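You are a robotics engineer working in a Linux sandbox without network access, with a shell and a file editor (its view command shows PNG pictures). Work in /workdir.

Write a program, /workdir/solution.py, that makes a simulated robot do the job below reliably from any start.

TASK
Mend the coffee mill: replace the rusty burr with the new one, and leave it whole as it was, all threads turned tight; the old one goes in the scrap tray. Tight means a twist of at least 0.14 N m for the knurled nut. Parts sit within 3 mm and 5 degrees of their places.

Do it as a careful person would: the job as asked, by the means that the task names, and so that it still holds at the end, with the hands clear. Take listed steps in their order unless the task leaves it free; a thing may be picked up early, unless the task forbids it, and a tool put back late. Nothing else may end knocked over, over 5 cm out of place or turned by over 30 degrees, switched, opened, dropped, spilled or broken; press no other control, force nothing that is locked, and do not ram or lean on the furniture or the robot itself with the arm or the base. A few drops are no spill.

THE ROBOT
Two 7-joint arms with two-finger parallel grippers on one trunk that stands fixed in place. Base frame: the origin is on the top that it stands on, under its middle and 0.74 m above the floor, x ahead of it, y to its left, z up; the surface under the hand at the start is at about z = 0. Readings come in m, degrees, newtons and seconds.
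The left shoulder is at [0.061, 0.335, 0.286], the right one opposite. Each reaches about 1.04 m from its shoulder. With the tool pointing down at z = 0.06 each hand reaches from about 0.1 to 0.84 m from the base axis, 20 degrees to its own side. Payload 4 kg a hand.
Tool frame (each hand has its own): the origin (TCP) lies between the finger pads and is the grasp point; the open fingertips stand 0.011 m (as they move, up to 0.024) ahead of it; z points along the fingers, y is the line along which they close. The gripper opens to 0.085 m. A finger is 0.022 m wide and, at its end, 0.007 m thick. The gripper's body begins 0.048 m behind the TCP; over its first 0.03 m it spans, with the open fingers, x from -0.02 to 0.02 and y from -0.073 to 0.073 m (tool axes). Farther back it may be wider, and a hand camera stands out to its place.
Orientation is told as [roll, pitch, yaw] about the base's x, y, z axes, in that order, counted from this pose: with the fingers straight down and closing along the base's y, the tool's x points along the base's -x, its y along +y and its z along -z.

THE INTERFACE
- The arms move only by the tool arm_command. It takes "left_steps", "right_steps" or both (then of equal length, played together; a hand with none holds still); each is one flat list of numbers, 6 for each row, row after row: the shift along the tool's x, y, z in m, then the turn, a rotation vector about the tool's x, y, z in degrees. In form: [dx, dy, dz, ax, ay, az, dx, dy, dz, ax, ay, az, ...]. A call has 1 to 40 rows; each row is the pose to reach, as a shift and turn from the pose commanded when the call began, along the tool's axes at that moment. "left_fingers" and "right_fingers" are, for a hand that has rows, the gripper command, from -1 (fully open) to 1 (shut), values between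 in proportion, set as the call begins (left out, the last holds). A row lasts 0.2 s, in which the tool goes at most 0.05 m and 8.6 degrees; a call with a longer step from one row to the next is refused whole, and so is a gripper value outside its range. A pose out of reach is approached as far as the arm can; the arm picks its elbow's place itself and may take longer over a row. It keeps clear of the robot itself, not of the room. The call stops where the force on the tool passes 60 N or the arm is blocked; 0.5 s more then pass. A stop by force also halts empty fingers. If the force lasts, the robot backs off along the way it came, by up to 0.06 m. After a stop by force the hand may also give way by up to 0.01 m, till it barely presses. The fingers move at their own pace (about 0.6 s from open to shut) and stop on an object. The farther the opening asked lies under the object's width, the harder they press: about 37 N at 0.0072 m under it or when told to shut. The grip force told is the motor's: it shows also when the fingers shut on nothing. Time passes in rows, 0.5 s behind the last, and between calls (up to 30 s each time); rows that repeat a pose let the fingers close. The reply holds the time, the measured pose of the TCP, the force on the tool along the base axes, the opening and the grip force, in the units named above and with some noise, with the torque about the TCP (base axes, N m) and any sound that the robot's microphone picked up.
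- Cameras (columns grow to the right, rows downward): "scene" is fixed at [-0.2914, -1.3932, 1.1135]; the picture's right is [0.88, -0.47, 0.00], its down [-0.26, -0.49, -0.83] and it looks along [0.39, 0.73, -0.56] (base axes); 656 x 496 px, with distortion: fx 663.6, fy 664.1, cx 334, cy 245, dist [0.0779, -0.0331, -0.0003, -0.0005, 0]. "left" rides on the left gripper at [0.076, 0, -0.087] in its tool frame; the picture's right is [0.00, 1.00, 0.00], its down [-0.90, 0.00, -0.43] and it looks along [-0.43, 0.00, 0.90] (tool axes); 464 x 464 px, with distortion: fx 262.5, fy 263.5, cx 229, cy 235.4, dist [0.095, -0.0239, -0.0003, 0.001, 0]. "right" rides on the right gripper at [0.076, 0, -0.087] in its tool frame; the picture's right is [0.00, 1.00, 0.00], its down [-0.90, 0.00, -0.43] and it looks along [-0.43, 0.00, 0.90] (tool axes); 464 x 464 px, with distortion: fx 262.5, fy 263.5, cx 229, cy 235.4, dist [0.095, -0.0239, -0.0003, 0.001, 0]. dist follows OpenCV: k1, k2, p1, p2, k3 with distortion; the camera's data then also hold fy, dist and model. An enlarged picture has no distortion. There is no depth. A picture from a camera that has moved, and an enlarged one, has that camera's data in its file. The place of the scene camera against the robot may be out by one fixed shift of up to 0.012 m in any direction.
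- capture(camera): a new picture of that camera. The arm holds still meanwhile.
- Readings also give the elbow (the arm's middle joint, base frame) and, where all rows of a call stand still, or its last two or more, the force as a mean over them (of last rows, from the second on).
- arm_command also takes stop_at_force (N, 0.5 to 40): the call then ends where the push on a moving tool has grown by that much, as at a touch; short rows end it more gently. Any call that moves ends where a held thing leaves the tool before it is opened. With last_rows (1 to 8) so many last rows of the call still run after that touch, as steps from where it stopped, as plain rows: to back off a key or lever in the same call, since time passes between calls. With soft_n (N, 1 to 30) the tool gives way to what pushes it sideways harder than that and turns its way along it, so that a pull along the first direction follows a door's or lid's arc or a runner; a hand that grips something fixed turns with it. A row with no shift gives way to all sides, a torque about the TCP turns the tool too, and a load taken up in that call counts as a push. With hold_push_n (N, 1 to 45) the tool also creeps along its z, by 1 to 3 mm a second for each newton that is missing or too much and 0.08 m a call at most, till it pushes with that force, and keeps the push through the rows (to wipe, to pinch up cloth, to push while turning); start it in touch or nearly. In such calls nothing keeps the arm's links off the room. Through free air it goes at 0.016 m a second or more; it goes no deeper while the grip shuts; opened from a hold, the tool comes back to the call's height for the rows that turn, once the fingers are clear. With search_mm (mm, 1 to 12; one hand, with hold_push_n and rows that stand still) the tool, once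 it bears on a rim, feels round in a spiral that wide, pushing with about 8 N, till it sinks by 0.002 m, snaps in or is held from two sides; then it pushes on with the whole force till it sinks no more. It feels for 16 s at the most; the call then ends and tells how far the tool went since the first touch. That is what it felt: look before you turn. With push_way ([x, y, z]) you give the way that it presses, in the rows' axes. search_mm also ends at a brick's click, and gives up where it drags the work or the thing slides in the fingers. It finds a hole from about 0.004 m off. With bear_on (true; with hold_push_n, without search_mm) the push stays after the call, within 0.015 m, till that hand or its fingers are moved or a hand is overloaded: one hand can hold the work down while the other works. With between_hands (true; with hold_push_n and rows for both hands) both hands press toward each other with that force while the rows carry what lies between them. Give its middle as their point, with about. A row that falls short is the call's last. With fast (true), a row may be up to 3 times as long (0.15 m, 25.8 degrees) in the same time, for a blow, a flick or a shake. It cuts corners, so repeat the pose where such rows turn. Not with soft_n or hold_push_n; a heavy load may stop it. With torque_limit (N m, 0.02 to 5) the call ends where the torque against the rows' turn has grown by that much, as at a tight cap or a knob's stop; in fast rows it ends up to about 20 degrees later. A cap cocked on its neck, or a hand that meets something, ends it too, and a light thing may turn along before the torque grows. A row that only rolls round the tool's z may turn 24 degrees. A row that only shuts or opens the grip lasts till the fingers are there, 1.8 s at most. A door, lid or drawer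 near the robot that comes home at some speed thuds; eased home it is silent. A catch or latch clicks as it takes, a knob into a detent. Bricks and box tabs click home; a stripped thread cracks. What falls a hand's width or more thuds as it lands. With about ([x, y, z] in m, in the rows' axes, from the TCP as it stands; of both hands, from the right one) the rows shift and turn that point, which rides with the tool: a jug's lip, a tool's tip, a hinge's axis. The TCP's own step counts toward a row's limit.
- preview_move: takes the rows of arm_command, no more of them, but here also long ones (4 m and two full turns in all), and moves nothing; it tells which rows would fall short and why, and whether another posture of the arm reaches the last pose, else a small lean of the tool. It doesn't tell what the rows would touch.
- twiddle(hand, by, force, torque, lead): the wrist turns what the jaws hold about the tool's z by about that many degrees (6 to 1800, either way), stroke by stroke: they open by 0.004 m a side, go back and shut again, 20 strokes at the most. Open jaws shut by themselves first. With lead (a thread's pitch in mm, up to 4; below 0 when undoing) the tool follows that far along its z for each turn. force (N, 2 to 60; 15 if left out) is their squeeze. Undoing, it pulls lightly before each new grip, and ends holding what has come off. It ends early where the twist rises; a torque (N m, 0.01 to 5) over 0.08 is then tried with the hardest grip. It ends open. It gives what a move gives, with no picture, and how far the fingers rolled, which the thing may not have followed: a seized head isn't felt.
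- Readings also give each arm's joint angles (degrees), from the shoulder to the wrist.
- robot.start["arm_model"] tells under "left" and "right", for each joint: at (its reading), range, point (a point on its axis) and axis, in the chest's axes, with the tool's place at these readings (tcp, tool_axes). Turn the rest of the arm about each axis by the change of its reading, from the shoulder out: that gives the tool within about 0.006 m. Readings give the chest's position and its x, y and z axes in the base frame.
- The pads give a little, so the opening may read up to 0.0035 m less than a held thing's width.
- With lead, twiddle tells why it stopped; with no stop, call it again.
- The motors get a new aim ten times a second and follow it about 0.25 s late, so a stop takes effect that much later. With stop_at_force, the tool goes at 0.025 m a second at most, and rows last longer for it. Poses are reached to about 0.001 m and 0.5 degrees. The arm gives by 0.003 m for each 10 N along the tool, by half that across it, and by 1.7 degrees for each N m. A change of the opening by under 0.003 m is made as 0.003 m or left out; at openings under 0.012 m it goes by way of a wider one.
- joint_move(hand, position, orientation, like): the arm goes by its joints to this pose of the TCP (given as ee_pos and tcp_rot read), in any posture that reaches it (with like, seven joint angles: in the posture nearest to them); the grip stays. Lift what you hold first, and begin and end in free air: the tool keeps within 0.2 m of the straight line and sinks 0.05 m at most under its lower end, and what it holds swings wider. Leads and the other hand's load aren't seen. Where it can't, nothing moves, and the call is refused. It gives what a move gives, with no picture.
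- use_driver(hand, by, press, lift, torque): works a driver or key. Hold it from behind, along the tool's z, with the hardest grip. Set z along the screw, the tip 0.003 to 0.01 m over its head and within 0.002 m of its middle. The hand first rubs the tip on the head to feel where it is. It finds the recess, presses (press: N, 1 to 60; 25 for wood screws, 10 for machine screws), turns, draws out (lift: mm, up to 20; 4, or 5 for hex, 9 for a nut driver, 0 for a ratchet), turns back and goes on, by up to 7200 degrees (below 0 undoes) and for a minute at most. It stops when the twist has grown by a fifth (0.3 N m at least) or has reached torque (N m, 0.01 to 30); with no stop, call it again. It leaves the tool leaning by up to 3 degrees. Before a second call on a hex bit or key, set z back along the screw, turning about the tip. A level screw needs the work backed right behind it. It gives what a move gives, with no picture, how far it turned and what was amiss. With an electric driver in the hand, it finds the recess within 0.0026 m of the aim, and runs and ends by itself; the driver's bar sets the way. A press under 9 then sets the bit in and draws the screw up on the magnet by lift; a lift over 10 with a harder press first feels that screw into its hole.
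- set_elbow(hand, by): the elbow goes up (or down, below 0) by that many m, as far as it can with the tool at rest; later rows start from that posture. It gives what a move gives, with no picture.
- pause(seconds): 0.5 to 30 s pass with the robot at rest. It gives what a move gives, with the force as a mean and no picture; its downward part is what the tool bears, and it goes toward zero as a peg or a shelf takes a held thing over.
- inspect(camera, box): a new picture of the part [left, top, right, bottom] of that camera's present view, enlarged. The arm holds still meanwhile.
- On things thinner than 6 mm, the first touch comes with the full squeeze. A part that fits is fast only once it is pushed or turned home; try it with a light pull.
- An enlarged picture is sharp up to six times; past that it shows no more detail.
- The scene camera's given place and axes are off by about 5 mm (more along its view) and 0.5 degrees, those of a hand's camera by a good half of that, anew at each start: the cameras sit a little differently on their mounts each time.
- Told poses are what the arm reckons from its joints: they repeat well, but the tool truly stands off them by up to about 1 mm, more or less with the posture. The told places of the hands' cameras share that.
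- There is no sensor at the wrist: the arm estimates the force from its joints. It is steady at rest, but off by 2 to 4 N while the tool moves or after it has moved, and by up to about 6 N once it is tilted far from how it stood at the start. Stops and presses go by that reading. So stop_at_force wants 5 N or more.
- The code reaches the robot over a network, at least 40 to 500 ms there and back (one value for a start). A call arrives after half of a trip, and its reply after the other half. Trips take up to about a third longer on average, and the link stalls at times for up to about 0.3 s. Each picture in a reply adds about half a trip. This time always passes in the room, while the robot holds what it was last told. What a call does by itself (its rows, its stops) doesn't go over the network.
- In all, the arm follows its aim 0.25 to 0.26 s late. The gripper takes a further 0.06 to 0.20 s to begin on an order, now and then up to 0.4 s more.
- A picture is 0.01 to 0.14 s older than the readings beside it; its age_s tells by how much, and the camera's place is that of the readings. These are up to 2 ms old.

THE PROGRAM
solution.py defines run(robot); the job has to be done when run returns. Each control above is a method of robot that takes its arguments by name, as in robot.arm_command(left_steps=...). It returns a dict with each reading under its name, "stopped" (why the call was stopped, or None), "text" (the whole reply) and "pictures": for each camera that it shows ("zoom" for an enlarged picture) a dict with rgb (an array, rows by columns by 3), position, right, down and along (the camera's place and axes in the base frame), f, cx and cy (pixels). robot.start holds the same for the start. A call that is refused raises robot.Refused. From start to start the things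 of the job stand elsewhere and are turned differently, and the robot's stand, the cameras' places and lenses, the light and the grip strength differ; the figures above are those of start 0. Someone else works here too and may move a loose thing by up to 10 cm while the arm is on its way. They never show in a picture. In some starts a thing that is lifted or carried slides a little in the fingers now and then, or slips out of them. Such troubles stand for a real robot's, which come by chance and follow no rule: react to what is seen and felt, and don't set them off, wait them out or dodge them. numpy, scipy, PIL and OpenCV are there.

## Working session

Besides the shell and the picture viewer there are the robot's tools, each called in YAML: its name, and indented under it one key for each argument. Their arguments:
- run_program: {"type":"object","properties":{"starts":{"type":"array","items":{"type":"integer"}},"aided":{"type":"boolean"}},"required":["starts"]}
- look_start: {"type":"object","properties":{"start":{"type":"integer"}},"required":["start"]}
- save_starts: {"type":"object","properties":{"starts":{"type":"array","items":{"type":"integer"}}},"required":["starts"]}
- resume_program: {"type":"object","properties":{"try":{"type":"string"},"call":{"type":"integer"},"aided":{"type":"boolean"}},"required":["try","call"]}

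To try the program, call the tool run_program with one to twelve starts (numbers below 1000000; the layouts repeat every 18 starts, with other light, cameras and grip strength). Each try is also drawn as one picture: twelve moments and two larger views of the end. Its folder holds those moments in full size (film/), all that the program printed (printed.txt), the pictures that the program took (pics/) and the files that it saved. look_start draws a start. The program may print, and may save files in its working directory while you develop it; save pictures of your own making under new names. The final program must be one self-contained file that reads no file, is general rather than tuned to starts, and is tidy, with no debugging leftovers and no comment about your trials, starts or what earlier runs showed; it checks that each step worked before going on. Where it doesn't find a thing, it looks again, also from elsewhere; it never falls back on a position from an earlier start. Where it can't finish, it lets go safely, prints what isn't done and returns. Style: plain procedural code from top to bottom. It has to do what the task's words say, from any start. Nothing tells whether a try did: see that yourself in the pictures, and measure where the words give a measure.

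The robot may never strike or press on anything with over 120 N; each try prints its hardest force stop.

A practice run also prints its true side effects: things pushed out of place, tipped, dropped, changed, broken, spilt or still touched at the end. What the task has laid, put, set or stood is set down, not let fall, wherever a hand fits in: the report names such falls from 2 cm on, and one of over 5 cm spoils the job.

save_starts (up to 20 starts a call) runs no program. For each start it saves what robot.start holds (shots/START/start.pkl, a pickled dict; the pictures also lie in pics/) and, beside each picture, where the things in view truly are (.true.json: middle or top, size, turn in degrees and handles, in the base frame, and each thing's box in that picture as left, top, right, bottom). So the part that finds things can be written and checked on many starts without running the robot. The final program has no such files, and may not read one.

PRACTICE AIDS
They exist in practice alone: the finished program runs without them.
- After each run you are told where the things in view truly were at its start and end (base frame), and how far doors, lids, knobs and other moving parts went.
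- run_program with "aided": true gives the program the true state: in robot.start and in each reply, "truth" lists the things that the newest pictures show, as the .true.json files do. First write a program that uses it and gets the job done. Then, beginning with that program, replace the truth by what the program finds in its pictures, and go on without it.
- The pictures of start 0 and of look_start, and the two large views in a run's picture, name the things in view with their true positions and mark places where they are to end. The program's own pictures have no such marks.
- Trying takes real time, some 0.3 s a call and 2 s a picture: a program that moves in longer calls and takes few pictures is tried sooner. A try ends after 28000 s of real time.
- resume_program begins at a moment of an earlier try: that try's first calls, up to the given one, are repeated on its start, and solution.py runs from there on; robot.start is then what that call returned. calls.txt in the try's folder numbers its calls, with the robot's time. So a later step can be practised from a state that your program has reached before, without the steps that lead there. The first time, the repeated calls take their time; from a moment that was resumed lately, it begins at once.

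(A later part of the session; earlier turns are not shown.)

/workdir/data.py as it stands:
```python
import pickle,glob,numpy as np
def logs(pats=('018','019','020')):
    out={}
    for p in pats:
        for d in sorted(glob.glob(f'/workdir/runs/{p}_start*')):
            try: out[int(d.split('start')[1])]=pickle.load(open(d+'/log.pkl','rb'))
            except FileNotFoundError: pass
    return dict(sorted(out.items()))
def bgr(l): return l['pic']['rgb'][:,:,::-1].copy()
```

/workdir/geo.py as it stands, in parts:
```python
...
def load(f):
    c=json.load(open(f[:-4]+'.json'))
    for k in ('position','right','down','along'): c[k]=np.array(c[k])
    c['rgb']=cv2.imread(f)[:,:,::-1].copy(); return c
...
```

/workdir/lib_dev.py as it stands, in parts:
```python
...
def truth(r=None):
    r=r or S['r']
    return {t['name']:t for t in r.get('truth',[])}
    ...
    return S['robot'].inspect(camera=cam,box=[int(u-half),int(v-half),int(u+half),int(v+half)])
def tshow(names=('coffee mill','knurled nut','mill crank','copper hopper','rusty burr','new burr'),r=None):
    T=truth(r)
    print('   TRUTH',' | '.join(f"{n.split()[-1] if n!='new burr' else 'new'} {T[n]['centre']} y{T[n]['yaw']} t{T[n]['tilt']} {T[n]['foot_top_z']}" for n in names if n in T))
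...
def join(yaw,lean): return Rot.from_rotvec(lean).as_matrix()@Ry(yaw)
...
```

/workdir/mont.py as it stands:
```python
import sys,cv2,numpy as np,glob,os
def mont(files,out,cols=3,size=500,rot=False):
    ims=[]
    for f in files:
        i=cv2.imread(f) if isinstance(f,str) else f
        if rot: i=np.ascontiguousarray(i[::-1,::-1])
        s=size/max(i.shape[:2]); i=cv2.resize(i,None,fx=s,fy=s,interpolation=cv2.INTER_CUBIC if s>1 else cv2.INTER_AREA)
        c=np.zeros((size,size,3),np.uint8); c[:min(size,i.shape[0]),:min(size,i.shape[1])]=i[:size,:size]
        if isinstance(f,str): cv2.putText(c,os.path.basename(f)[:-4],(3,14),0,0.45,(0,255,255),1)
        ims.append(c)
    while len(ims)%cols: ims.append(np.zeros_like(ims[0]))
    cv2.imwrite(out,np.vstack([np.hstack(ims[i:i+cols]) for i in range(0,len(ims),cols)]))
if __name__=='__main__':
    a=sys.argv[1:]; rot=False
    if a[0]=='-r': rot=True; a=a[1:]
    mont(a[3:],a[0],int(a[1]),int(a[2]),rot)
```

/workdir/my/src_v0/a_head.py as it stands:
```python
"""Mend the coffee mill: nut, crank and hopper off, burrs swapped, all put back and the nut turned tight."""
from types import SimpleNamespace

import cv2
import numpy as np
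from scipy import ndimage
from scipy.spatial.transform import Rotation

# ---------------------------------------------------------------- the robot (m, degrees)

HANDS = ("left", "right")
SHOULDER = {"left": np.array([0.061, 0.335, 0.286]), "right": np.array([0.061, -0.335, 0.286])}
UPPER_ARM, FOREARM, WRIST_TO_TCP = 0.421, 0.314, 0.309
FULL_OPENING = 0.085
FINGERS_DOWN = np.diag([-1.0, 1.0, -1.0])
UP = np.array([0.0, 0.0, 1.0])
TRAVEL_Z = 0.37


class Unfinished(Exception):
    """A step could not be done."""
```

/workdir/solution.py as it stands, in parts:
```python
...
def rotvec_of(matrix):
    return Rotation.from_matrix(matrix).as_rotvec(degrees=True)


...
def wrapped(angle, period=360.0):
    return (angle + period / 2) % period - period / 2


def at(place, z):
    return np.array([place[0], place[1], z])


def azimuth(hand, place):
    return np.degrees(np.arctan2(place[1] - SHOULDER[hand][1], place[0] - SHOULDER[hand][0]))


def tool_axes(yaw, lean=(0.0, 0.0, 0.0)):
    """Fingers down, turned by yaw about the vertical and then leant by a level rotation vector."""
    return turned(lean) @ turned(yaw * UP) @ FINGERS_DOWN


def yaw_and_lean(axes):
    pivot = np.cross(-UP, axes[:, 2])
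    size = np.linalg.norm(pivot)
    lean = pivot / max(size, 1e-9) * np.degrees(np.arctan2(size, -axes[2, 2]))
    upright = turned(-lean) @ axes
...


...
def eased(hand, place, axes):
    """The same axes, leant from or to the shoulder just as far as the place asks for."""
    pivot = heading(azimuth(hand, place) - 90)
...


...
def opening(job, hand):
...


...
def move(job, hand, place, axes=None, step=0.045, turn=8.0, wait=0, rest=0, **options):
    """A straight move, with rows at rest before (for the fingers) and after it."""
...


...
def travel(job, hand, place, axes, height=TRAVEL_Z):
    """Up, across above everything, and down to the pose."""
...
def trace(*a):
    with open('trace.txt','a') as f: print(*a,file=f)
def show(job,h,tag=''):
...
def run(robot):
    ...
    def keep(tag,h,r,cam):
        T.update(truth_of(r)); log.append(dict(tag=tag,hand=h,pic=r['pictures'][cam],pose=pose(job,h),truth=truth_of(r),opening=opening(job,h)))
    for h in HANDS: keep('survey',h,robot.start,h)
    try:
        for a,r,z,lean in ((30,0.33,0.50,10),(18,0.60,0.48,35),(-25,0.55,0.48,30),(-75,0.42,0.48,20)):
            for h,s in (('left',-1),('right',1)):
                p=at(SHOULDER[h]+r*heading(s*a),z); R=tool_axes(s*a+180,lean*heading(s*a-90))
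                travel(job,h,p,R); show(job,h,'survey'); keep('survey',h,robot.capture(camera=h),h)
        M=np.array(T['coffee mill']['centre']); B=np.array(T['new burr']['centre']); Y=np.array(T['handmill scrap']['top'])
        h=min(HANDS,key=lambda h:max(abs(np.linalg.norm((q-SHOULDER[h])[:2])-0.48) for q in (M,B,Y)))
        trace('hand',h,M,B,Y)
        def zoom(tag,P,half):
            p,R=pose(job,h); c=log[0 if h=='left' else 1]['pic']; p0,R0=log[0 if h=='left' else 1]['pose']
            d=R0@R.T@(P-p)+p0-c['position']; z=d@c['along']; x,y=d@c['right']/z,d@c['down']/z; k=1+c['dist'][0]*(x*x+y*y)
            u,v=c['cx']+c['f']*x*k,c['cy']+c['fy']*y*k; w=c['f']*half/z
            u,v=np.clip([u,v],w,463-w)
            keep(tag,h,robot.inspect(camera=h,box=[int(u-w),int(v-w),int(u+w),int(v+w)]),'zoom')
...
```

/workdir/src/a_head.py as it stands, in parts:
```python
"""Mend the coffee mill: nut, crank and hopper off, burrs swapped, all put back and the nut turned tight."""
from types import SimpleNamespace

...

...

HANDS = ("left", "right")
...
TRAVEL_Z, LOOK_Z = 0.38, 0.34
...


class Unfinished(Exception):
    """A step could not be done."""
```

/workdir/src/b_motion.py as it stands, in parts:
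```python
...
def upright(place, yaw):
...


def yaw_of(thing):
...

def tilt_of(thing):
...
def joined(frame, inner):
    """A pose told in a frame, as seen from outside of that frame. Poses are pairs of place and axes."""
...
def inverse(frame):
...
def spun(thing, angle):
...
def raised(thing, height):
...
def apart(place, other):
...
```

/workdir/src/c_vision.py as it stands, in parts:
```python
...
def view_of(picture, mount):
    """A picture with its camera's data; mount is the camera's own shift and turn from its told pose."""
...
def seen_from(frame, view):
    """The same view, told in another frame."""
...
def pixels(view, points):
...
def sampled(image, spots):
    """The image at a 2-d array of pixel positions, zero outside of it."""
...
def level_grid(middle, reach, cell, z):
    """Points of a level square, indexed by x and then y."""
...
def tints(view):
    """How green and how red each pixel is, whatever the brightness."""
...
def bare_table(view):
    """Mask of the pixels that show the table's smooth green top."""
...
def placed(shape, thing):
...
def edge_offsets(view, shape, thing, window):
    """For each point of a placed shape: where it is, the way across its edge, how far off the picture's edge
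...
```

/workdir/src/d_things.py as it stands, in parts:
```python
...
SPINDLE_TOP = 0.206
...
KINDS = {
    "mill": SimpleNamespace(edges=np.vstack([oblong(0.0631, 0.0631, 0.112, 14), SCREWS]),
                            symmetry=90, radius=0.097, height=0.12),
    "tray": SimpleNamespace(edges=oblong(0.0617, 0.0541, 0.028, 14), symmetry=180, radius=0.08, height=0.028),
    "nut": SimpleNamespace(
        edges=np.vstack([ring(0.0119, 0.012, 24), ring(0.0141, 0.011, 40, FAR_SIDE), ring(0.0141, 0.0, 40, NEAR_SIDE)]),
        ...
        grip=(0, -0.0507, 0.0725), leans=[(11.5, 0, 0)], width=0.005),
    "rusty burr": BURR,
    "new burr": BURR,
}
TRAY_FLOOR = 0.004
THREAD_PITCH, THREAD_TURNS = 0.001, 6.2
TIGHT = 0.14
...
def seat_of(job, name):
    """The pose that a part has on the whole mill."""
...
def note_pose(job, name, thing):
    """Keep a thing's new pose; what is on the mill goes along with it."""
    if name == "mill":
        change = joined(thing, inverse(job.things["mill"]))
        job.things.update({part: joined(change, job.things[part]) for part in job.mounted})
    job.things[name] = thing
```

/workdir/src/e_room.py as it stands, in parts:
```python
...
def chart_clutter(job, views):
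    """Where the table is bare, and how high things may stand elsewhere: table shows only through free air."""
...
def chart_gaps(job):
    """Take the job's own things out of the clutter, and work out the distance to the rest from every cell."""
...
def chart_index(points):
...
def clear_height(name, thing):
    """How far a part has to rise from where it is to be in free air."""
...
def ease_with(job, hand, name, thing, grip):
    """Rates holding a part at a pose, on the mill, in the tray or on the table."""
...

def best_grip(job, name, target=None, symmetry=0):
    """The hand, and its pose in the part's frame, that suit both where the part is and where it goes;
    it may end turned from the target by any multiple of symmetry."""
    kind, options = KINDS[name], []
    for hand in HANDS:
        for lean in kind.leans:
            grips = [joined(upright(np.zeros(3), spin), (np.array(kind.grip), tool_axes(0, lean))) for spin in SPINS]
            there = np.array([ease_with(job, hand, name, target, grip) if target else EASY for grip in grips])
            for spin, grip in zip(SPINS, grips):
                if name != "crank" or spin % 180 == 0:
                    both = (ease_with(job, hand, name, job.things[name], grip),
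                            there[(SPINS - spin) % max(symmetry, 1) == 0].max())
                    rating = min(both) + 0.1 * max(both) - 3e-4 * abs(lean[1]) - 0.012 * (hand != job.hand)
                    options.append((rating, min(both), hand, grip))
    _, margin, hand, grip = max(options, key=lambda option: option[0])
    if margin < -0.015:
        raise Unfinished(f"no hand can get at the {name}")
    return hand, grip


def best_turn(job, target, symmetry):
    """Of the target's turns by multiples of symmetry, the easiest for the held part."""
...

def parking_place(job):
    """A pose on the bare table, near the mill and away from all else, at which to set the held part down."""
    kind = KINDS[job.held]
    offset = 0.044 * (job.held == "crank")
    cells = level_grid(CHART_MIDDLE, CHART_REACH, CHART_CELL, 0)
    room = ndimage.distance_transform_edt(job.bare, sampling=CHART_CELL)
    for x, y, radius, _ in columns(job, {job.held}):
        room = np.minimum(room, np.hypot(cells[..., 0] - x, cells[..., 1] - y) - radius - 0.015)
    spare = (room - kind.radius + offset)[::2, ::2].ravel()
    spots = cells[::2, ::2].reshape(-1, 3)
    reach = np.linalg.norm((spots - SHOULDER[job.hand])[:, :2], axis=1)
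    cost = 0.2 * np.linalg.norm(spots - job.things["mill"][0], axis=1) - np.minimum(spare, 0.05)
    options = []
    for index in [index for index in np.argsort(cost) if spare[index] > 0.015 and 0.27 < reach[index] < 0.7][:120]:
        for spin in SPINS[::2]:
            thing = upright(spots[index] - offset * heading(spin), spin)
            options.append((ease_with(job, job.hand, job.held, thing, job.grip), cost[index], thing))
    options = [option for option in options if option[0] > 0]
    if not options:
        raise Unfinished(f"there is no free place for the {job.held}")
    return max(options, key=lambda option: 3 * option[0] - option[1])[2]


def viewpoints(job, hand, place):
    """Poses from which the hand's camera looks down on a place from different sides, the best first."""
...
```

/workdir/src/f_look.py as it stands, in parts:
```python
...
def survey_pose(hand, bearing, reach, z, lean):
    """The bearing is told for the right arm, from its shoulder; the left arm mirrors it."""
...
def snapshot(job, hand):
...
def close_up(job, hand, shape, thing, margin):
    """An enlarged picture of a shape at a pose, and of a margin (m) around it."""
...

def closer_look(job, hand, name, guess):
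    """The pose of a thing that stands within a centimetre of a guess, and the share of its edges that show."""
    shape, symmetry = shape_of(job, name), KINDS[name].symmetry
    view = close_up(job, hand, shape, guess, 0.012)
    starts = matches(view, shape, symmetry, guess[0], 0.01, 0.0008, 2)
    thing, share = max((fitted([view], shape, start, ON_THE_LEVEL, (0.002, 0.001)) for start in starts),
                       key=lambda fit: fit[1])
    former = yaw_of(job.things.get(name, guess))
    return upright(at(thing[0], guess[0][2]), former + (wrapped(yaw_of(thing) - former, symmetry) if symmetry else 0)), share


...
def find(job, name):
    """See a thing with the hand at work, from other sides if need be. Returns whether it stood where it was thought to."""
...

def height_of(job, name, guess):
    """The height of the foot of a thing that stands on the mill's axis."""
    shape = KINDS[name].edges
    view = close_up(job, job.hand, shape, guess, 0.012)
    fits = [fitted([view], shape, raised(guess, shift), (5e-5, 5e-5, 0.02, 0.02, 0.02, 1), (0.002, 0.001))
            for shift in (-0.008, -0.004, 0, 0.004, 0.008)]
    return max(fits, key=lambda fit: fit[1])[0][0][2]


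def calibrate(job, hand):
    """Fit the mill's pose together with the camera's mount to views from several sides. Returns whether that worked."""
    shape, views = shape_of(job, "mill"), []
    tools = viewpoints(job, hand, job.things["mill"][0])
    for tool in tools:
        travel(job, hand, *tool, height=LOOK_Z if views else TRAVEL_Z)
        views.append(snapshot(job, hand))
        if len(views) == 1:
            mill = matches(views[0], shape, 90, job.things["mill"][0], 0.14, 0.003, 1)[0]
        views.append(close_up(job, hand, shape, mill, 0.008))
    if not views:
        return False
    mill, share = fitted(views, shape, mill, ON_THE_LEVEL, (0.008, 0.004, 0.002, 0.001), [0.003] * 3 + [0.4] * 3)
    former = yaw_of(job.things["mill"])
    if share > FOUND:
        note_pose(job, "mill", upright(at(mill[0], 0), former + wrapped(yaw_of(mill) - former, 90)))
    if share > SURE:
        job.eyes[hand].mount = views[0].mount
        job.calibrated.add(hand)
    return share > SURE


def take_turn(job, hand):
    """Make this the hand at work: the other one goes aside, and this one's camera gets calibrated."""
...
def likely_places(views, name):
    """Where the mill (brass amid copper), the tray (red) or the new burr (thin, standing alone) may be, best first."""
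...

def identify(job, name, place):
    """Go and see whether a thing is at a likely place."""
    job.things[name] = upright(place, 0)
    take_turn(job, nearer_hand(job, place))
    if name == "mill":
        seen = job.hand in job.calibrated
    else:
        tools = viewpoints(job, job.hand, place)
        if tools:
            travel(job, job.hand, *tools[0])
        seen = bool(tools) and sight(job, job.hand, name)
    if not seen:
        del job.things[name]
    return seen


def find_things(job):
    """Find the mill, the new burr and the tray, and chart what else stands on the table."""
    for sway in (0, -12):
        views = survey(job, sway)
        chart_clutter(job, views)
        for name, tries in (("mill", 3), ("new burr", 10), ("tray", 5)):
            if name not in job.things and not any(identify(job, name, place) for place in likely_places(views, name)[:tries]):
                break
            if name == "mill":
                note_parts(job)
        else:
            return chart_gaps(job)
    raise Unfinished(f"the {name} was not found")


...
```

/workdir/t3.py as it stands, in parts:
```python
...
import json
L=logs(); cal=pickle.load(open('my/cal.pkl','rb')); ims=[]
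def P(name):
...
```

```bash
cd /workdir && sed -i 's/for part in job.mounted})\n    job.things\[name\]/XX/' src/d_things.py && python - <<'E'
s=open('/workdir/src/d_things.py').read()
s=s.replace("for part in job.mounted})","for part in job.mounted & set(job.things)})")
open('/workdir/src/d_things.py','w').write(s)
E
cat > src/g_steps.py <<'E'

# ---------------------------------------------------------------- taking and placing

TRIES = 5
FINGER_PLAY = 0.018


def set_fingers(job, gap):
    play(job, job.hand, [pose(job, job.hand)], gap=gap)


def squeeze(job, name):
    """Grip as hard as the fingers can. Returns whether they then read the part's width."""
    set_fingers(job, max(KINDS[name].width - 0.009, 0.0))
    return has_width(job, name)


def has_width(job, name):
    return abs(opening(job, job.hand) - KINDS[name].width) < 0.003


def rise(job, height, step=0.02):
    move(job, job.hand, *raised(pose(job, job.hand), height), step=step)


def lower(job, tool, step=0.005):
    """Gently down to a pose, unless the hand is held up twice at one height. Returns the height that is left."""
    for _ in range(TRIES):
        before = pose(job, job.hand)[0][2]
        if not move(job, job.hand, *tool, step=step, stop_at_force=8) or before - pose(job, job.hand)[0][2] < 0.002:
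            break
    return pose(job, job.hand)[0][2] - tool[0][2]


def reach_for(job, name, grip):
    """Bring the open fingers round a part, looking on the way. Returns False if it has moved or they are held up."""
    hand, kind = job.hand, KINDS[name]
    place, axes = joined(job.things[name], grip)
    travel(job, hand, at(place, LOOK_Z), eased(hand, at(place, LOOK_Z), axes))
    if not find(job, name):
        return False
    place, axes = joined(job.things[name], grip)
    top = 0.222 if name in job.mounted else job.things[name][0][2] + kind.height
    move(job, hand, at(place, top + 0.055), axes, gap=kind.width + FINGER_PLAY, rest=1)
    if not find(job, name):
        return False
    tool = joined(job.things[name], grip)
    move(job, hand, at(tool[0], top + 0.03), tool[1])
    return lower(job, tool) < 0.003


def grasp(job, name, target=None, symmetry=0):
    """Close the fingers on a part where it stands."""
    for _ in range(TRIES):
        hand, job.grip = best_grip(job, name, target, symmetry)
        take_turn(job, hand)
        if reach_for(job, name, job.grip):
            if squeeze(job, name):
                job.held = name
                return
            set_fingers(job, KINDS[name].width + FINGER_PLAY)
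    raise Unfinished(f"the {name} could not be gripped")


def held_pose(job):
    return joined(pose(job, job.hand), inverse(job.grip))


def check_hold(job):
    """See that the part is still in the fingers, and how it sits there now."""
    name, expected = job.held, held_pose(job)
    if not has_width(job, name):
        raise Slipped(f"the {name} slipped out of the fingers")
    shape = KINDS[name].edges
    view = seen_from(expected, close_up(job, job.hand, shape, expected, 0.008))
    thing, share = fitted([view], shape, upright(np.zeros(3), 0), (0.003, 0.003, 0.003, 3, 3, 3 * bool(KINDS[name].symmetry) + 0.01),
                          (0.003, 0.0015, 0.0008))
    if share > FOUND and (np.linalg.norm(thing[0]) > 0.0025 or tilt_of(thing) > 4):
        job.grip = joined(inverse(thing), job.grip)


def lift(job):
    """Draw the held part straight up into free air."""
    name = job.held
    check_hold(job)
    rise(job, clear_height(name, job.things[name]), step=0.01)
    job.mounted.discard(name)
    check_hold(job)


def carry_over(job, thing, z):
    """Bring the held part's foot to a height above a pose."""
    tool = joined((at(thing[0], z), thing[1]), job.grip)
    travel(job, job.hand, tool[0], eased(job.hand, *tool))


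def release(job, height):
    """Let go of the held part and go straight up from it."""
    name = job.held
    thing = held_pose(job)
    job.things[name], job.held = upright(at(thing[0], height), yaw_of(thing)), None
    set_fingers(job, KINDS[name].width + FINGER_PLAY)
    rise(job, 0.065)


def set_down(job, target):
    """Stand the held part at a pose below the hand, and see that it stands."""
    name = job.held
    move(job, job.hand, *joined(raised(target, 0.05), job.grip))
    check_hold(job)
    move(job, job.hand, *joined(raised(target, 0.012), job.grip), step=0.015)
    if lower(job, joined(raised(target, -0.001), job.grip), step=0.003) > 0.006:
        raise Unfinished(f"the {name} was held up above the table")
    release(job, target[0][2])
    find(job, name)


def park(job):
    """Stand the held part on a place of the table that is seen to be bare."""
    kind = KINDS[job.held]
    for _ in range(TRIES):
        target = parking_place(job)
        carry_over(job, target, LOOK_Z - kind.grip[2])
        view = snapshot(job, job.hand)
        footprint = placed(kind.edges * (1, 1, 0, 1, 1, 1, 1), target)[None, :, :3]
        if sampled(bare_table(view), pixels(view, footprint)).mean() > 0.6:
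            return set_down(job, target)
        cells = level_grid(CHART_MIDDLE, CHART_REACH, CHART_CELL, 0)
        job.bare &= np.linalg.norm(cells - target[0], axis=-1) > 0.03
    raise Unfinished(f"no bare place was found for the {job.held}")


def feel_in(job):
    """Let the robot feel round for the hole with the held part."""
    tool = pose(job, job.hand)
    play(job, job.hand, [tool] * 3, hold_push_n=8, search_mm=3, push_way=(-tool[1][2]).tolist())


def put_on(job, symmetry, home):
    """Set the held part on the mill, with its foot at the height home."""
    name, kind = job.held, KINDS[job.held]
    for _ in range(TRIES):
        carry_over(job, best_turn(job, seat_of(job, name), symmetry), SPINDLE_TOP + 0.055)
        if not find(job, "new burr" if name == "crank" else "mill"):
            continue
        check_hold(job)
        seat = best_turn(job, seat_of(job, name), symmetry)
        if name == "crank":
            seat = spun(seat, wrapped(yaw_of(job.things["new burr"]) - yaw_of(seat), 90))
        tool = joined((at(seat[0], home), seat[1]), job.grip)
        move(job, job.hand, *raised(tool, SPINDLE_TOP + 0.006 - home), step=0.02, rest=1)
        lower(job, raised(tool, min(kind.entry + 0.004, SPINDLE_TOP + 0.005) - home))
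        entered = raised(tool, max(kind.entry - 0.008 - home, 0))
        if lower(job, entered, step=0.002) > 0.002:
            feel_in(job)
            tool = at(pose(job, job.hand)[0], tool[0][2]), tool[1]
        if held_pose(job)[0][2] < kind.entry - 0.002 and lower(job, raised(tool, -0.001)) < 0.003:
            check_hold(job)
            if held_pose(job)[0][2] < home + 0.0025:
                job.mounted.add(name)
                return
        rise(job, SPINDLE_TOP + 0.015 - held_pose(job)[0][2], step=0.01)
    raise Unfinished(f"the {name} did not go on")


# ---------------------------------------------------------------- the nut

STROKE = 220


def take_nut(job, turn, z):
    """Grip the nut on the spindle anew, with the wrist turned from its middle."""
    axis = at(job.things["mill"][0], z)
    move(job, job.hand, axis, tool_axes(azimuth(job.hand, axis) + 180 + turn), gap=KINDS["nut"].width + 0.012, wait=3)
    if not squeeze(job, "nut"):
        raise Unfinished("the nut is not between the fingers")


def stroke(job, angle, foot, **options):
    """One stroke on the nut, whose foot is at about that height; an angle above 0 undoes it."""
    z = foot + KINDS["nut"].grip[2]
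    take_nut(job, -angle / 2, z)
    axis = at(job.things["mill"][0], z + THREAD_PITCH * angle / 360)
    return move(job, job.hand, axis, tool_axes(azimuth(job.hand, axis) + 180 + angle / 2), **options)


def mean_twist(job):
    """Turn the nut on in small steps; once it is home the pads slide round it. Returns the mean twist that takes."""
    take_nut(job, 30, KINDS["nut"].seat + KINDS["nut"].grip[2])
    twists = []
    for _ in range(20):
        job.reply = job.robot.arm_command(**{job.hand + "_steps": [0, 0, 0, 0, 0, 3]})
        twists.append(job.reply[job.hand + "_wrist_torque"][2])
    return np.mean(twists)


def undo_nut(job):
    """Unscrew the nut; ends holding it just clear of the spindle."""
    nut, turns = KINDS["nut"], 0.0
    grasp(job, "nut")
    job.held = None
    for enough in THREAD_TURNS + np.array([0.4, 1.6, 2.8, 4.0]):
        while turns < enough:
            stroke(job, STROKE, nut.seat + THREAD_PITCH * min(turns, THREAD_TURNS - 0.4))
            turns += STROKE / 360
        job.held, job.things["nut"] = "nut", held_pose(job)
        rise(job, 0.008, step=0.002)
        if height_of(job, "nut", held_pose(job)) - height_of(job, "mill", job.things["mill"]) > SPINDLE_TOP + 0.001:
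            return
        rise(job, -0.008, step=0.002)
        job.held = None
    raise Unfinished("the nut does not come off")


def do_up_nut(job):
    """Screw the nut, which sits on the start of its thread, down and tight."""
    nut, turns = KINDS["nut"], 0.0
    job.held = None
    while turns < 2 * THREAD_TURNS:
        foot = nut.seat + THREAD_PITCH * max(THREAD_TURNS - turns, 0)
        stopped = stroke(job, -STROKE, foot, **({"hold_push_n": 5} if turns < 1.5 else {"torque_limit": 0.2}))
        turns += STROKE / 360
        if (stopped and turns > THREAD_TURNS - 2) or turns > THREAD_TURNS + 0.5:
            twist = mean_twist(job)
            if twist > TIGHT + 0.03:
                set_fingers(job, nut.width + FINGER_PLAY)
                rise(job, 0.05)
                job.things["nut"] = seat_of(job, "nut")
                return twist
    raise Unfinished("the nut did not get tight")


# ---------------------------------------------------------------- the job

def take_off(job, name):
    if name == "nut":
        undo_nut(job)
    else:
        grasp(job, name)
    lift(job)
    park(job)


def scrap_rusty_burr(job):
    grasp(job, "rusty burr", raised(job.things["tray"], TRAY_FLOOR))
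    lift(job)
    for _ in range(TRIES):
        carry_over(job, best_turn(job, raised(job.things["tray"], TRAY_FLOOR), 0), 0.24)
        if find(job, "tray"):
            return set_down(job, best_turn(job, raised(job.things["tray"], TRAY_FLOOR), 0))
    raise Unfinished("the tray does not stay in its place")


def put_back(job, name):
    kind = KINDS[name]
    symmetry = {"nut": 0, "new burr": 90}.get(name, 360)
    grasp(job, name, seat_of(job, name), symmetry)
    lift(job)
    put_on(job, symmetry, kind.seat + THREAD_PITCH * THREAD_TURNS * (name == "nut"))
    if name == "nut":
        job.twist = do_up_nut(job)
        return
    if name == "crank":
        move(job, job.hand, *joined(spun(held_pose(job), wrapped(yaw_of(seat_of(job, name)) - yaw_of(held_pose(job)))), job.grip), turn=4)
    release(job, kind.seat)
    find(job, name)


def check_mill(job):
    """Look the whole mill over from above."""
    travel(job, job.hand, *viewpoints(job, job.hand, job.things["mill"][0])[0], height=LOOK_Z)
    find(job, "mill")


def stand_back(job):
    travel(job, job.hand, *survey_pose(job.hand, *SURVEY[-1]))


def run(robot):
    job = SimpleNamespace(robot=robot, reply=robot.start, hand=None, held=None, grip=None, gaps=None, things={},
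                          mounted={"nut", "crank", "hopper", "rusty burr"}, calibrated=set(), eyes={})
    for hand in HANDS:
        job.eyes[hand] = seen_from(pose(job, hand), view_of(robot.start["pictures"][hand], np.zeros(6)))
    steps = [("find the things", find_things)]
    steps += [(f"take off the {name}", take_off, name) for name in ("nut", "crank", "hopper")]
    steps += [("put the rusty burr in the scrap tray", scrap_rusty_burr)]
    steps += [(f"put on the {name}", put_back, name) for name in ("new burr", "hopper", "crank", "nut")]
    steps += [("check the mill", check_mill), ("take the hand away", stand_back)]
    for index, (_, step, *arguments) in enumerate(steps):
        try:
            step(job, *arguments)
        except (Unfinished, robot.Refused) as trouble:
            print(f"Stopped: {trouble}. Not done: {'; '.join(step[0] for step in steps[index:])}.")
            return
    print(f"The mill is mended; its nut took a twist of {job.twist:.2f} N m.")
E
cat >> src/a_head.py <<'E'


class Slipped(Unfinished):
    """A part has left the fingers."""
E
cat > src/z_dev.py <<'E'


# ---------------------------------------------------------------- dev
import pickle, traceback, time
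DEV=SimpleNamespace(depth=0,truth={},job=None,log=[],last=None,tag='')
def trace(*a):
    with open('trace.txt','a') as f: print('  '*DEV.depth+' '.join(str(x) for x in a),file=f)
TN={'mill':'coffee mill','nut':'knurled nut','crank':'mill crank','hopper':'copper hopper','rusty burr':'rusty burr','new burr':'new burr','tray':'handmill scrap'}
def fmt(x):
    if isinstance(x,tuple) and len(x)==2 and isinstance(x[1],np.ndarray) and x[1].shape==(3,3):
        if x[1][2,2]<0:
            y,l=yaw_and_lean(x[1]); return f"T({x[0][0]*1e3:.1f},{x[0][1]*1e3:.1f},{x[0][2]*1e3:.1f} y{y:.0f} l{np.linalg.norm(l):.1f})"
        return f"P({x[0][0]*1e3:.1f},{x[0][1]*1e3:.1f},{x[0][2]*1e3:.1f} y{yaw_of(x):.1f} t{tilt_of(x):.1f})"
    if isinstance(x,(tuple,list)): return '['+' '.join(fmt(y) for y in x)+']'
    if isinstance(x,np.ndarray): return str(np.round(x,3).tolist()) if x.size<8 else 'arr'
    if isinstance(x,(float,np.floating)): return f"{x:.4f}"
    if isinstance(x,SimpleNamespace): return ''
    return str(x)[:110]
def tru(name):
    t=DEV.truth.get(TN.get(name))
    if not t: return ''
    c=t.get('centre',t.get('top')); return f" | true {c[0]*1e3:.0f},{c[1]*1e3:.0f} z{t.get('foot_top_z')} y{t.get('yaw')} t{t.get('tilt')}"
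def state(job):
    h=job.hand
    if not h: return f" t={job.reply['t']}"
    r=job.reply
    return f" t={r['t']} {h[0]} {fmt(pose(job,h))} F{r[h+'_contact_force']} o{r[h+'_opening']} g{r[h+'_finger_force']} el{r[h+'_elbow'][2]:.2f}"
def wrap(name,head=False,st=True,truth=False):
    f=globals()[name]
    def g(*a,**k):
        if head: trace('>',name,fmt(a[1:])); DEV.depth+=1
        if name in('closer_look','height_of','check_hold','calibrate'): DEV.tag=(name,)+tuple(x for x in a[1:] if isinstance(x,str))
        try: r=f(*a,**k)
        except Exception as e:
            if not isinstance(e,Unfinished) and not hasattr(e,'shown'): e.shown=1; trace(traceback.format_exc())
            trace('!',name,repr(e)); raise
        finally:
            if head: DEV.depth-=1
        job=DEV.job
        nm=[x for x in a[1:] if isinstance(x,str) and x in TN]+[job.held or ('mill' if name=='calibrate' else 'nut')]
        trace('<' if head else '.',name,'' if head else fmt(a[1:]),'->',fmt(r),state(job) if st else '',tru(nm[0]) if truth else '')
        return r
    globals()[name]=g
for n in ('find_things','take_off','scrap_rusty_burr','put_back','check_mill','grasp','put_on','park','identify','do_up_nut','undo_nut'): wrap(n,True)
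for n in ('lower','feel_in','stroke','mean_twist','squeeze','release','travel'): wrap(n)
for n in ('closer_look','height_of','calibrate','check_hold'): wrap(n,st=False,truth=True)
for n in ('best_grip','parking_place'): wrap(n,st=False)
_fitted=fitted
def fitted(views,shape,thing,slack,windows,mount_slack=None):
    r=_fitted(views,shape,thing,slack,windows,mount_slack)
    if DEV.tag and DEV.tag[0] in('check_hold','calibrate'): trace('  fit',fmt(r),np.round(rotvec_of(r[0][1]),1),np.round(views[0].mount*[1e3,1e3,1e3,1,1,1],1) if mount_slack else '')
    return r
_play=play
def play(job,hand,path,gap=None,**o):
    r=_play(job,hand,path,gap,**o)
    if r: trace('  stop:',r[:150])
    return r
class Spy:
    def __init__(s,robot): s.r=robot; s.start=robot.start; s.Refused=robot.Refused
    def __getattr__(s,n):
        def call(**k):
            r=getattr(s.r,n)(**k)
            for key in r:
                if 'sound' in key or 'heard' in key: trace('  SOUND',key,r[key])
            if r.get('pictures'):
                T={t['name']:t for t in r.get('truth',[])}; DEV.truth.update(T); job=DEV.job; h=k['camera']
                p=dict(list(r['pictures'].values())[0]); p['rgb']=cv2.imencode('.png',np.asarray(p['rgb'],np.uint8))[1]
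                DEV.log.append(dict(n=len(DEV.log),call=n,tag=DEV.tag,hand=h,pic=p,pose=pose(job,h),opening=opening(job,h),mount=job.eyes[h].mount.copy(),truth={a:b for a,b in T.items() if a in TN.values()},things=dict(job.things),held=job.held,grip=job.grip,mounted=set(job.mounted),t=job.reply['t']))
                trace(f'  #{len(DEV.log)-1}',n)
            return r
        return call
_pose=pose
def pose(job,hand):
    DEV.job=job; return _pose(job,hand)
_run=run
def run(robot):
    t0=time.process_time()
    try: _run(Spy(robot))
    finally:
        pickle.dump(DEV.log,open('log.pkl','wb')); trace('cpu',time.process_time()-t0)
E
cat > build.sh <<'E'
#!/bin/bash
cd /workdir
if [ "$1" = final ]; then cat src/[a-y]_*.py > solution.py; else cat src/[a-z]_*.py > solution.py; fi
python -c "import ast;ast.parse(open('solution.py').read())" && wc -l solution.py
E
chmod +x build.sh; ./build.sh
python - <<'E'
import pickle,json
s=pickle.load(open('/workdir/shots/0/start.pkl','rb')); print(s.keys()); print(s['pictures']['left'].keys())
E
cat > dv.py <<'E'
import sys,glob,pickle
src=''.join(open(f).read() for f in sorted(glob.glob('/workdir/src/[a-y]_*.py')))
exec(compile(src,'sol','exec'))
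from data import *
import mont
def V(l):
    p=dict(l['pic'])
    if p['rgb'].ndim<3: p['rgb']=cv2.imdecode(p['rgb'],1)
    return view_of(p,np.array(l.get('mount',np.zeros(6))))
def LOG(run): return pickle.load(open(f'/workdir/runs/{run}/log.pkl','rb'))
def img(l,label=None):
    im=np.ascontiguousarray(V(l).rgb[:,:,::-1].astype(np.uint8)); cv2.putText(im,label or f"#{l.get('n')}",(3,20),0,0.7,(0,255,255),2); return im
E
sed -n '/^def rect/,$p' my/../dv.py >/dev/null; cat >> dv.py <<'E'
def draw(v,shape,thing,window=None,scale=1,label=''):
    im=cv2.resize(np.clip(v.rgb[:,:,::-1],0,255).astype(np.uint8),None,fx=scale,fy=scale,interpolation=cv2.INTER_CUBIC)
    P,_,o,w=edge_offsets(v,shape,thing,window or 0.001); good=(w>0.5)&(abs(o)<0.4*(window or 0.001))
    for (u,w),g in zip((pixels(v,P)+0.5)*scale-0.5,good): cv2.circle(im,(int(u*16),int(w*16)),24,(0,255,0) if g else (255,0,255),-1,cv2.LINE_AA,4)
    cv2.putText(im,label,(3,18),0,0.6,(0,255,255),2); return im
E
cat > t2.py <<'E'
from dv import *
import time
L=logs(); cal=pickle.load(open('my/cal.pkl','rb'))
for s in L:
    vs=[V(l) for l in L[s]['log'] if l['tag']=='survey']; T=L[s]['T']; t0=time.time()
    job=SimpleNamespace(things={},mounted={"nut","crank","hopper","rusty burr"},hand=None,gaps=None,held=None,crank_turn=0)
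    chart_clutter(job,vs); out=[]
    for k,t in (('mill',T['coffee mill']),('tray',T['handmill scrap']),('new burr',T['new burr'])):
        p=t.get('centre',t.get('top')); P=likely_places(vs,k); d=[apart(q,p) for q in P]; out.append(int(np.argmin(d))); job.things[k]=upright(at(p,0),t['yaw'])
    job.things.update({n:seat_of(job,n) for n in job.mounted}); chart_gaps(job)
    def rate(n,tg=None,sym=0):
        h,g=best_grip(job,n,tg,sym); job.hand=h; job.grip=g; job.held=n
        e=[ease_with(job,h,n,job.things[n],g)]+([ease_with(job,h,n,best_turn(job,tg,sym),g)] if tg else [])
        return f"{n[:3]} {h[0]} {np.linalg.norm(yaw_and_lean(g[1])[1]):.0f} {np.round(np.array(e)*1e3).astype(int)}"
    try:
        for n in ('nut','crank','hopper'):
            o=rate(n); job.mounted.discard(n); pk=parking_place(job); job.things[n]=pk; out.append(o+f" ({pk[0][0]:.2f},{pk[0][1]:.2f}) {ease_with(job,job.hand,n,pk,job.grip)*1e3:.0f}")
        tg=raised(job.things['tray'],TRAY_FLOOR); out.append(rate('rusty burr',tg)); job.things['rusty burr']=tg; job.mounted.clear()
        out.append(rate('new burr',seat_of(job,'new burr'),90))
    except Unfinished as e: out.append(repr(e))
    print(s,*out,f'{time.time()-t0:.0f}s',sep=' | ')
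E
python t2.py
```

```text
1169 solution.py
dict_keys(['stopped', 'text', 't', 'left_ee_pos', 'left_tcp_rot', 'left_contact_force', 'left_wrist_torque', 'left_opening', 'left_finger_force', 'left_joint angles', 'left_elbow', 'right_ee_pos', 'right_tcp_rot', 'right_contact_force', 'right_wrist_torque', 'right_opening', 'right_finger_force', 'right_joint angles', 'right_elbow', 'chest position', 'chest axes', 'pictures', 'arm_model'])
dict_keys(['position', 'right', 'down', 'along', 'f', 'cx', 'cy', 'fy', 'dist', 'model', 'age_s', 'rgb'])
0 | 0 | 0 | 0 | nut r 0 [9] (0.41,0.14) 30 | cra r 0 [2] (0.34,-0.25) 29 | hop r 12 [-5] (0.53,0.08) 30 | Unfinished('no hand can get at the rusty burr') | 4s
1 | 0 | 0 | 0 | nut r 0 [11] (0.47,0.08) 30 | cra r 0 [0] (0.35,-0.20) 30 | hop r 11 [-9] (0.11,0.12) 28 | Unfinished('no hand can get at the rusty burr') | 4s
2 | 0 | 0 | 0 | Unfinished('no hand can get at the nut') | 2s
3 | 0 | 0 | 0 | nut r 0 [3] (0.35,0.10) 30 | cra r 0 [-14] (0.35,-0.34) 29 | hop r 12 [-6] (0.31,0.22) 30 | Unfinished('no hand can get at the rusty burr') | 4s
4 | 0 | 0 | 0 | Unfinished('no hand can get at the nut') | 3s
5 | 0 | 0 | 0 | nut l 0 [30] (0.69,0.30) 29 | cra l 0 [27] (0.50,0.65) 30 | hop l 11 [21] (0.65,0.68) 30 | Unfinished('no hand can get at the rusty burr') | 4s
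6 | 0 | 0 | 0 | nut l 0 [-3] (0.33,-0.18) 30 | cra l 0 [-8] (0.30,0.15) 30 | hop l 12 [19] (0.21,-0.28) 30 | Unfinished('no hand can get at the rusty burr') | 5s
7 | 0 | 0 | 0 | nut l 0 [21] (0.73,0.36) 29 | cra l 0 [-10] (0.56,0.73) 30 | hop l 12 [12] (0.63,0.24) 30 | Unfinished('no hand can get at the rusty burr') | 4s
8 | 0 | 0 | 6 | Unfinished('no hand can get at the nut') | 2s
9 | 0 | 0 | 0 | nut r 0 [8] (0.29,0.12) 30 | cra r 0 [0] (0.45,0.18) 30 | hop r 12 [-7] (0.21,0.22) 28 | Unfinished('no hand can get at the rusty burr') | 4s
10 | 0 | 0 | 0 | nut r 0 [11] (0.39,0.02) 30 | cra r 0 [-13] (0.34,-0.23) 29 | hop r 12 [1] (0.45,0.14) 30 | Unfinished('no hand can get at the rusty burr') | 4s
11 | 0 | 0 | 0 | nut l 0 [30] (0.65,0.62) 30 | cra l 0 [17] (0.48,0.57) 30 | hop l 12 [24] (0.67,0.22) 28 | Unfinished('no hand can get at the rusty burr') | 4s
12 | 0 | 0 | 0 | Unfinished('no hand can get at the nut') | 2s
13 | 0 | 0 | 0 | nut r 0 [-2] (0.13,0.08) 30 | cra r 0 [-11] (0.46,0.09) 30 | hop r 12 [8] (0.17,0.20) 28 | Unfinished('no hand can get at the rusty burr') | 4s
14 | 0 | 0 | 0 | nut l 0 [2] (0.51,0.10) 30 | cra l 0 [-8] (0.67,0.34) 30 | hop l 11 [-1] (0.31,0.08) 29 | Unfinished('no hand can get at the rusty burr') | 5s
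15 | 0 | 0 | 0 | Unfinished('no hand can get at the nut') | 3s
16 | 0 | 0 | 0 | Unfinished('no hand can get at the nut') | 3s
17 | 0 | 0 | 0 | nut l 0 [16] (0.29,-0.12) 30 | cra l 0 [-12] (0.14,-0.14) 30 | hop l 12 [7] (0.31,0.22) 29 | Unfinished('no hand can get at the rusty burr') | 5s
```

```bash
cd /workdir && cat > t5.py <<'E'
from dv import *
L=logs(); ims=[]
for s in (0,2,5,8,12,14):
    T=L[s]['T']
    for tags in (('survey',),('survey','mill','burr','tray')):
        vs=[V(l) for l in L[s]['log'] if l['tag'] in tags]
        job=SimpleNamespace(); chart_clutter(job,vs)
        H=job.clutter.sum(-1); im=cv2.applyColorMap((H*15).astype(np.uint8),cv2.COLORMAP_JET); im[H==0]=0
        im=cv2.resize(im,None,fx=4,fy=4,interpolation=cv2.INTER_NEAREST)
        for k,r in (('coffee mill',0.097),('handmill scrap',0.08),('new burr',0.022)):
            p=T[k].get('centre',T[k].get('top')); i=(chart_index(at(p,0))[:2]+0.5)*4; cv2.circle(im,(int(i[1]),int(i[0])),int(r*400),(255,255,255),1)
        ims.append(np.ascontiguousarray(im[::-1,::-1][70:530,90:550]))
mont.mont(ims,'my/a.png',4,460)
E
python t5.py
```

```text
(no output)
```

View /workdir/my/a.png

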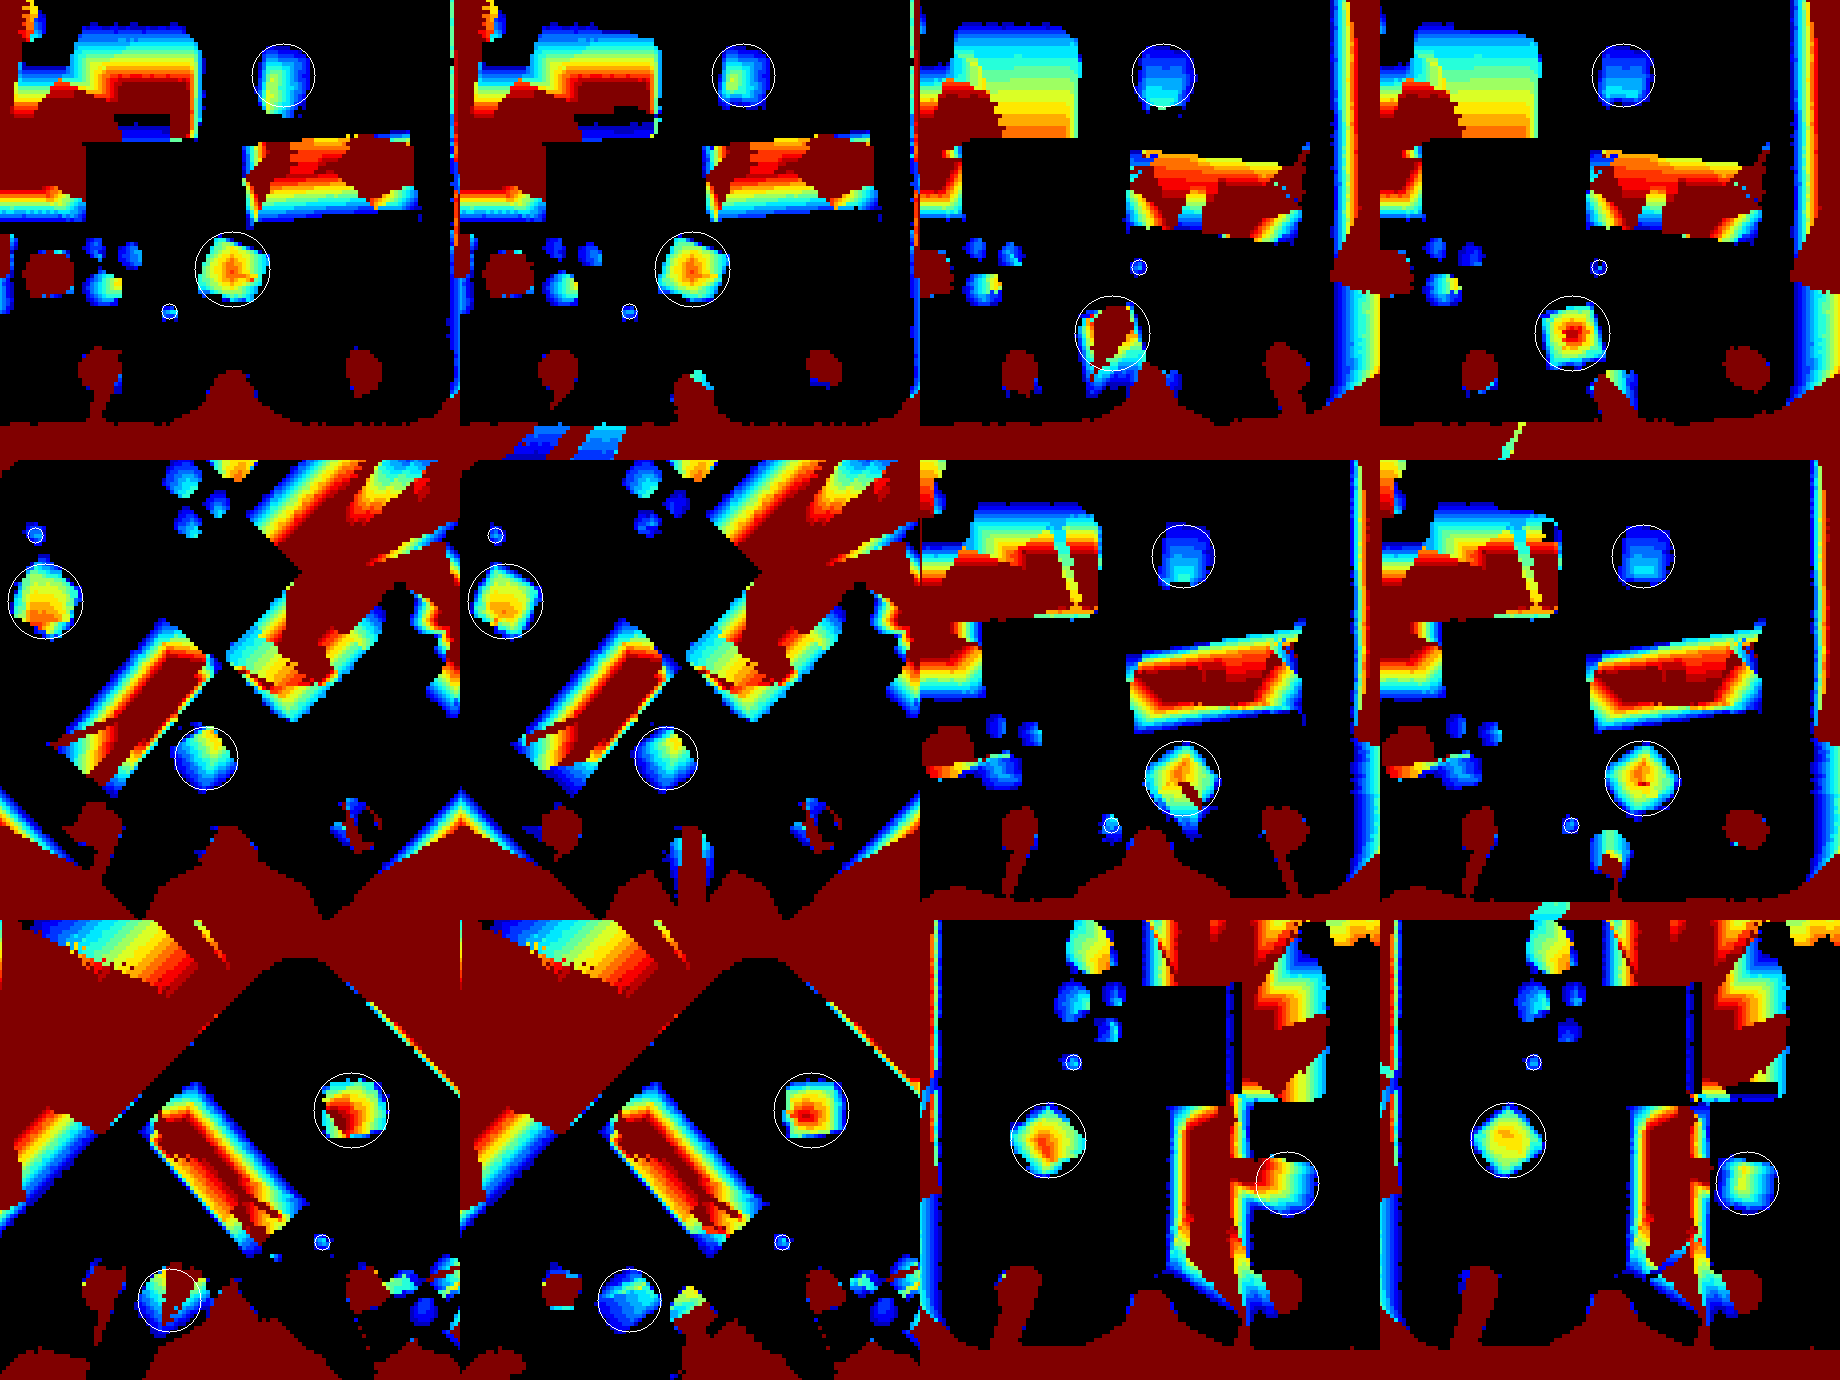

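```bash
cd /workdir && cat > t5.py <<'E'
from dv import *
L=logs(); ims=[]
for s,k in ((0,4),(0,5),(0,7),(14,5),(14,7),(5,3),(8,4),(8,5)):
    v=[V(l) for l in L[s]['log'] if l['tag']=='survey'][k]
    g=tints(v)[0]; b=bare_table(v)>0; u=np.median(g[b]); im=v.rgb[:,:,::-1].astype(np.uint8).copy()
    im[b&(g<0.7*u)]=(255,255,0); im[b&(g<0.6*u)]=(0,255,255); im[b&(g<0.5*u)]=(0,0,255); ims.append(im)
mont.mont(ims,'my/a.png',4,460)
E
python t5.py
```

```text
(no output)
```

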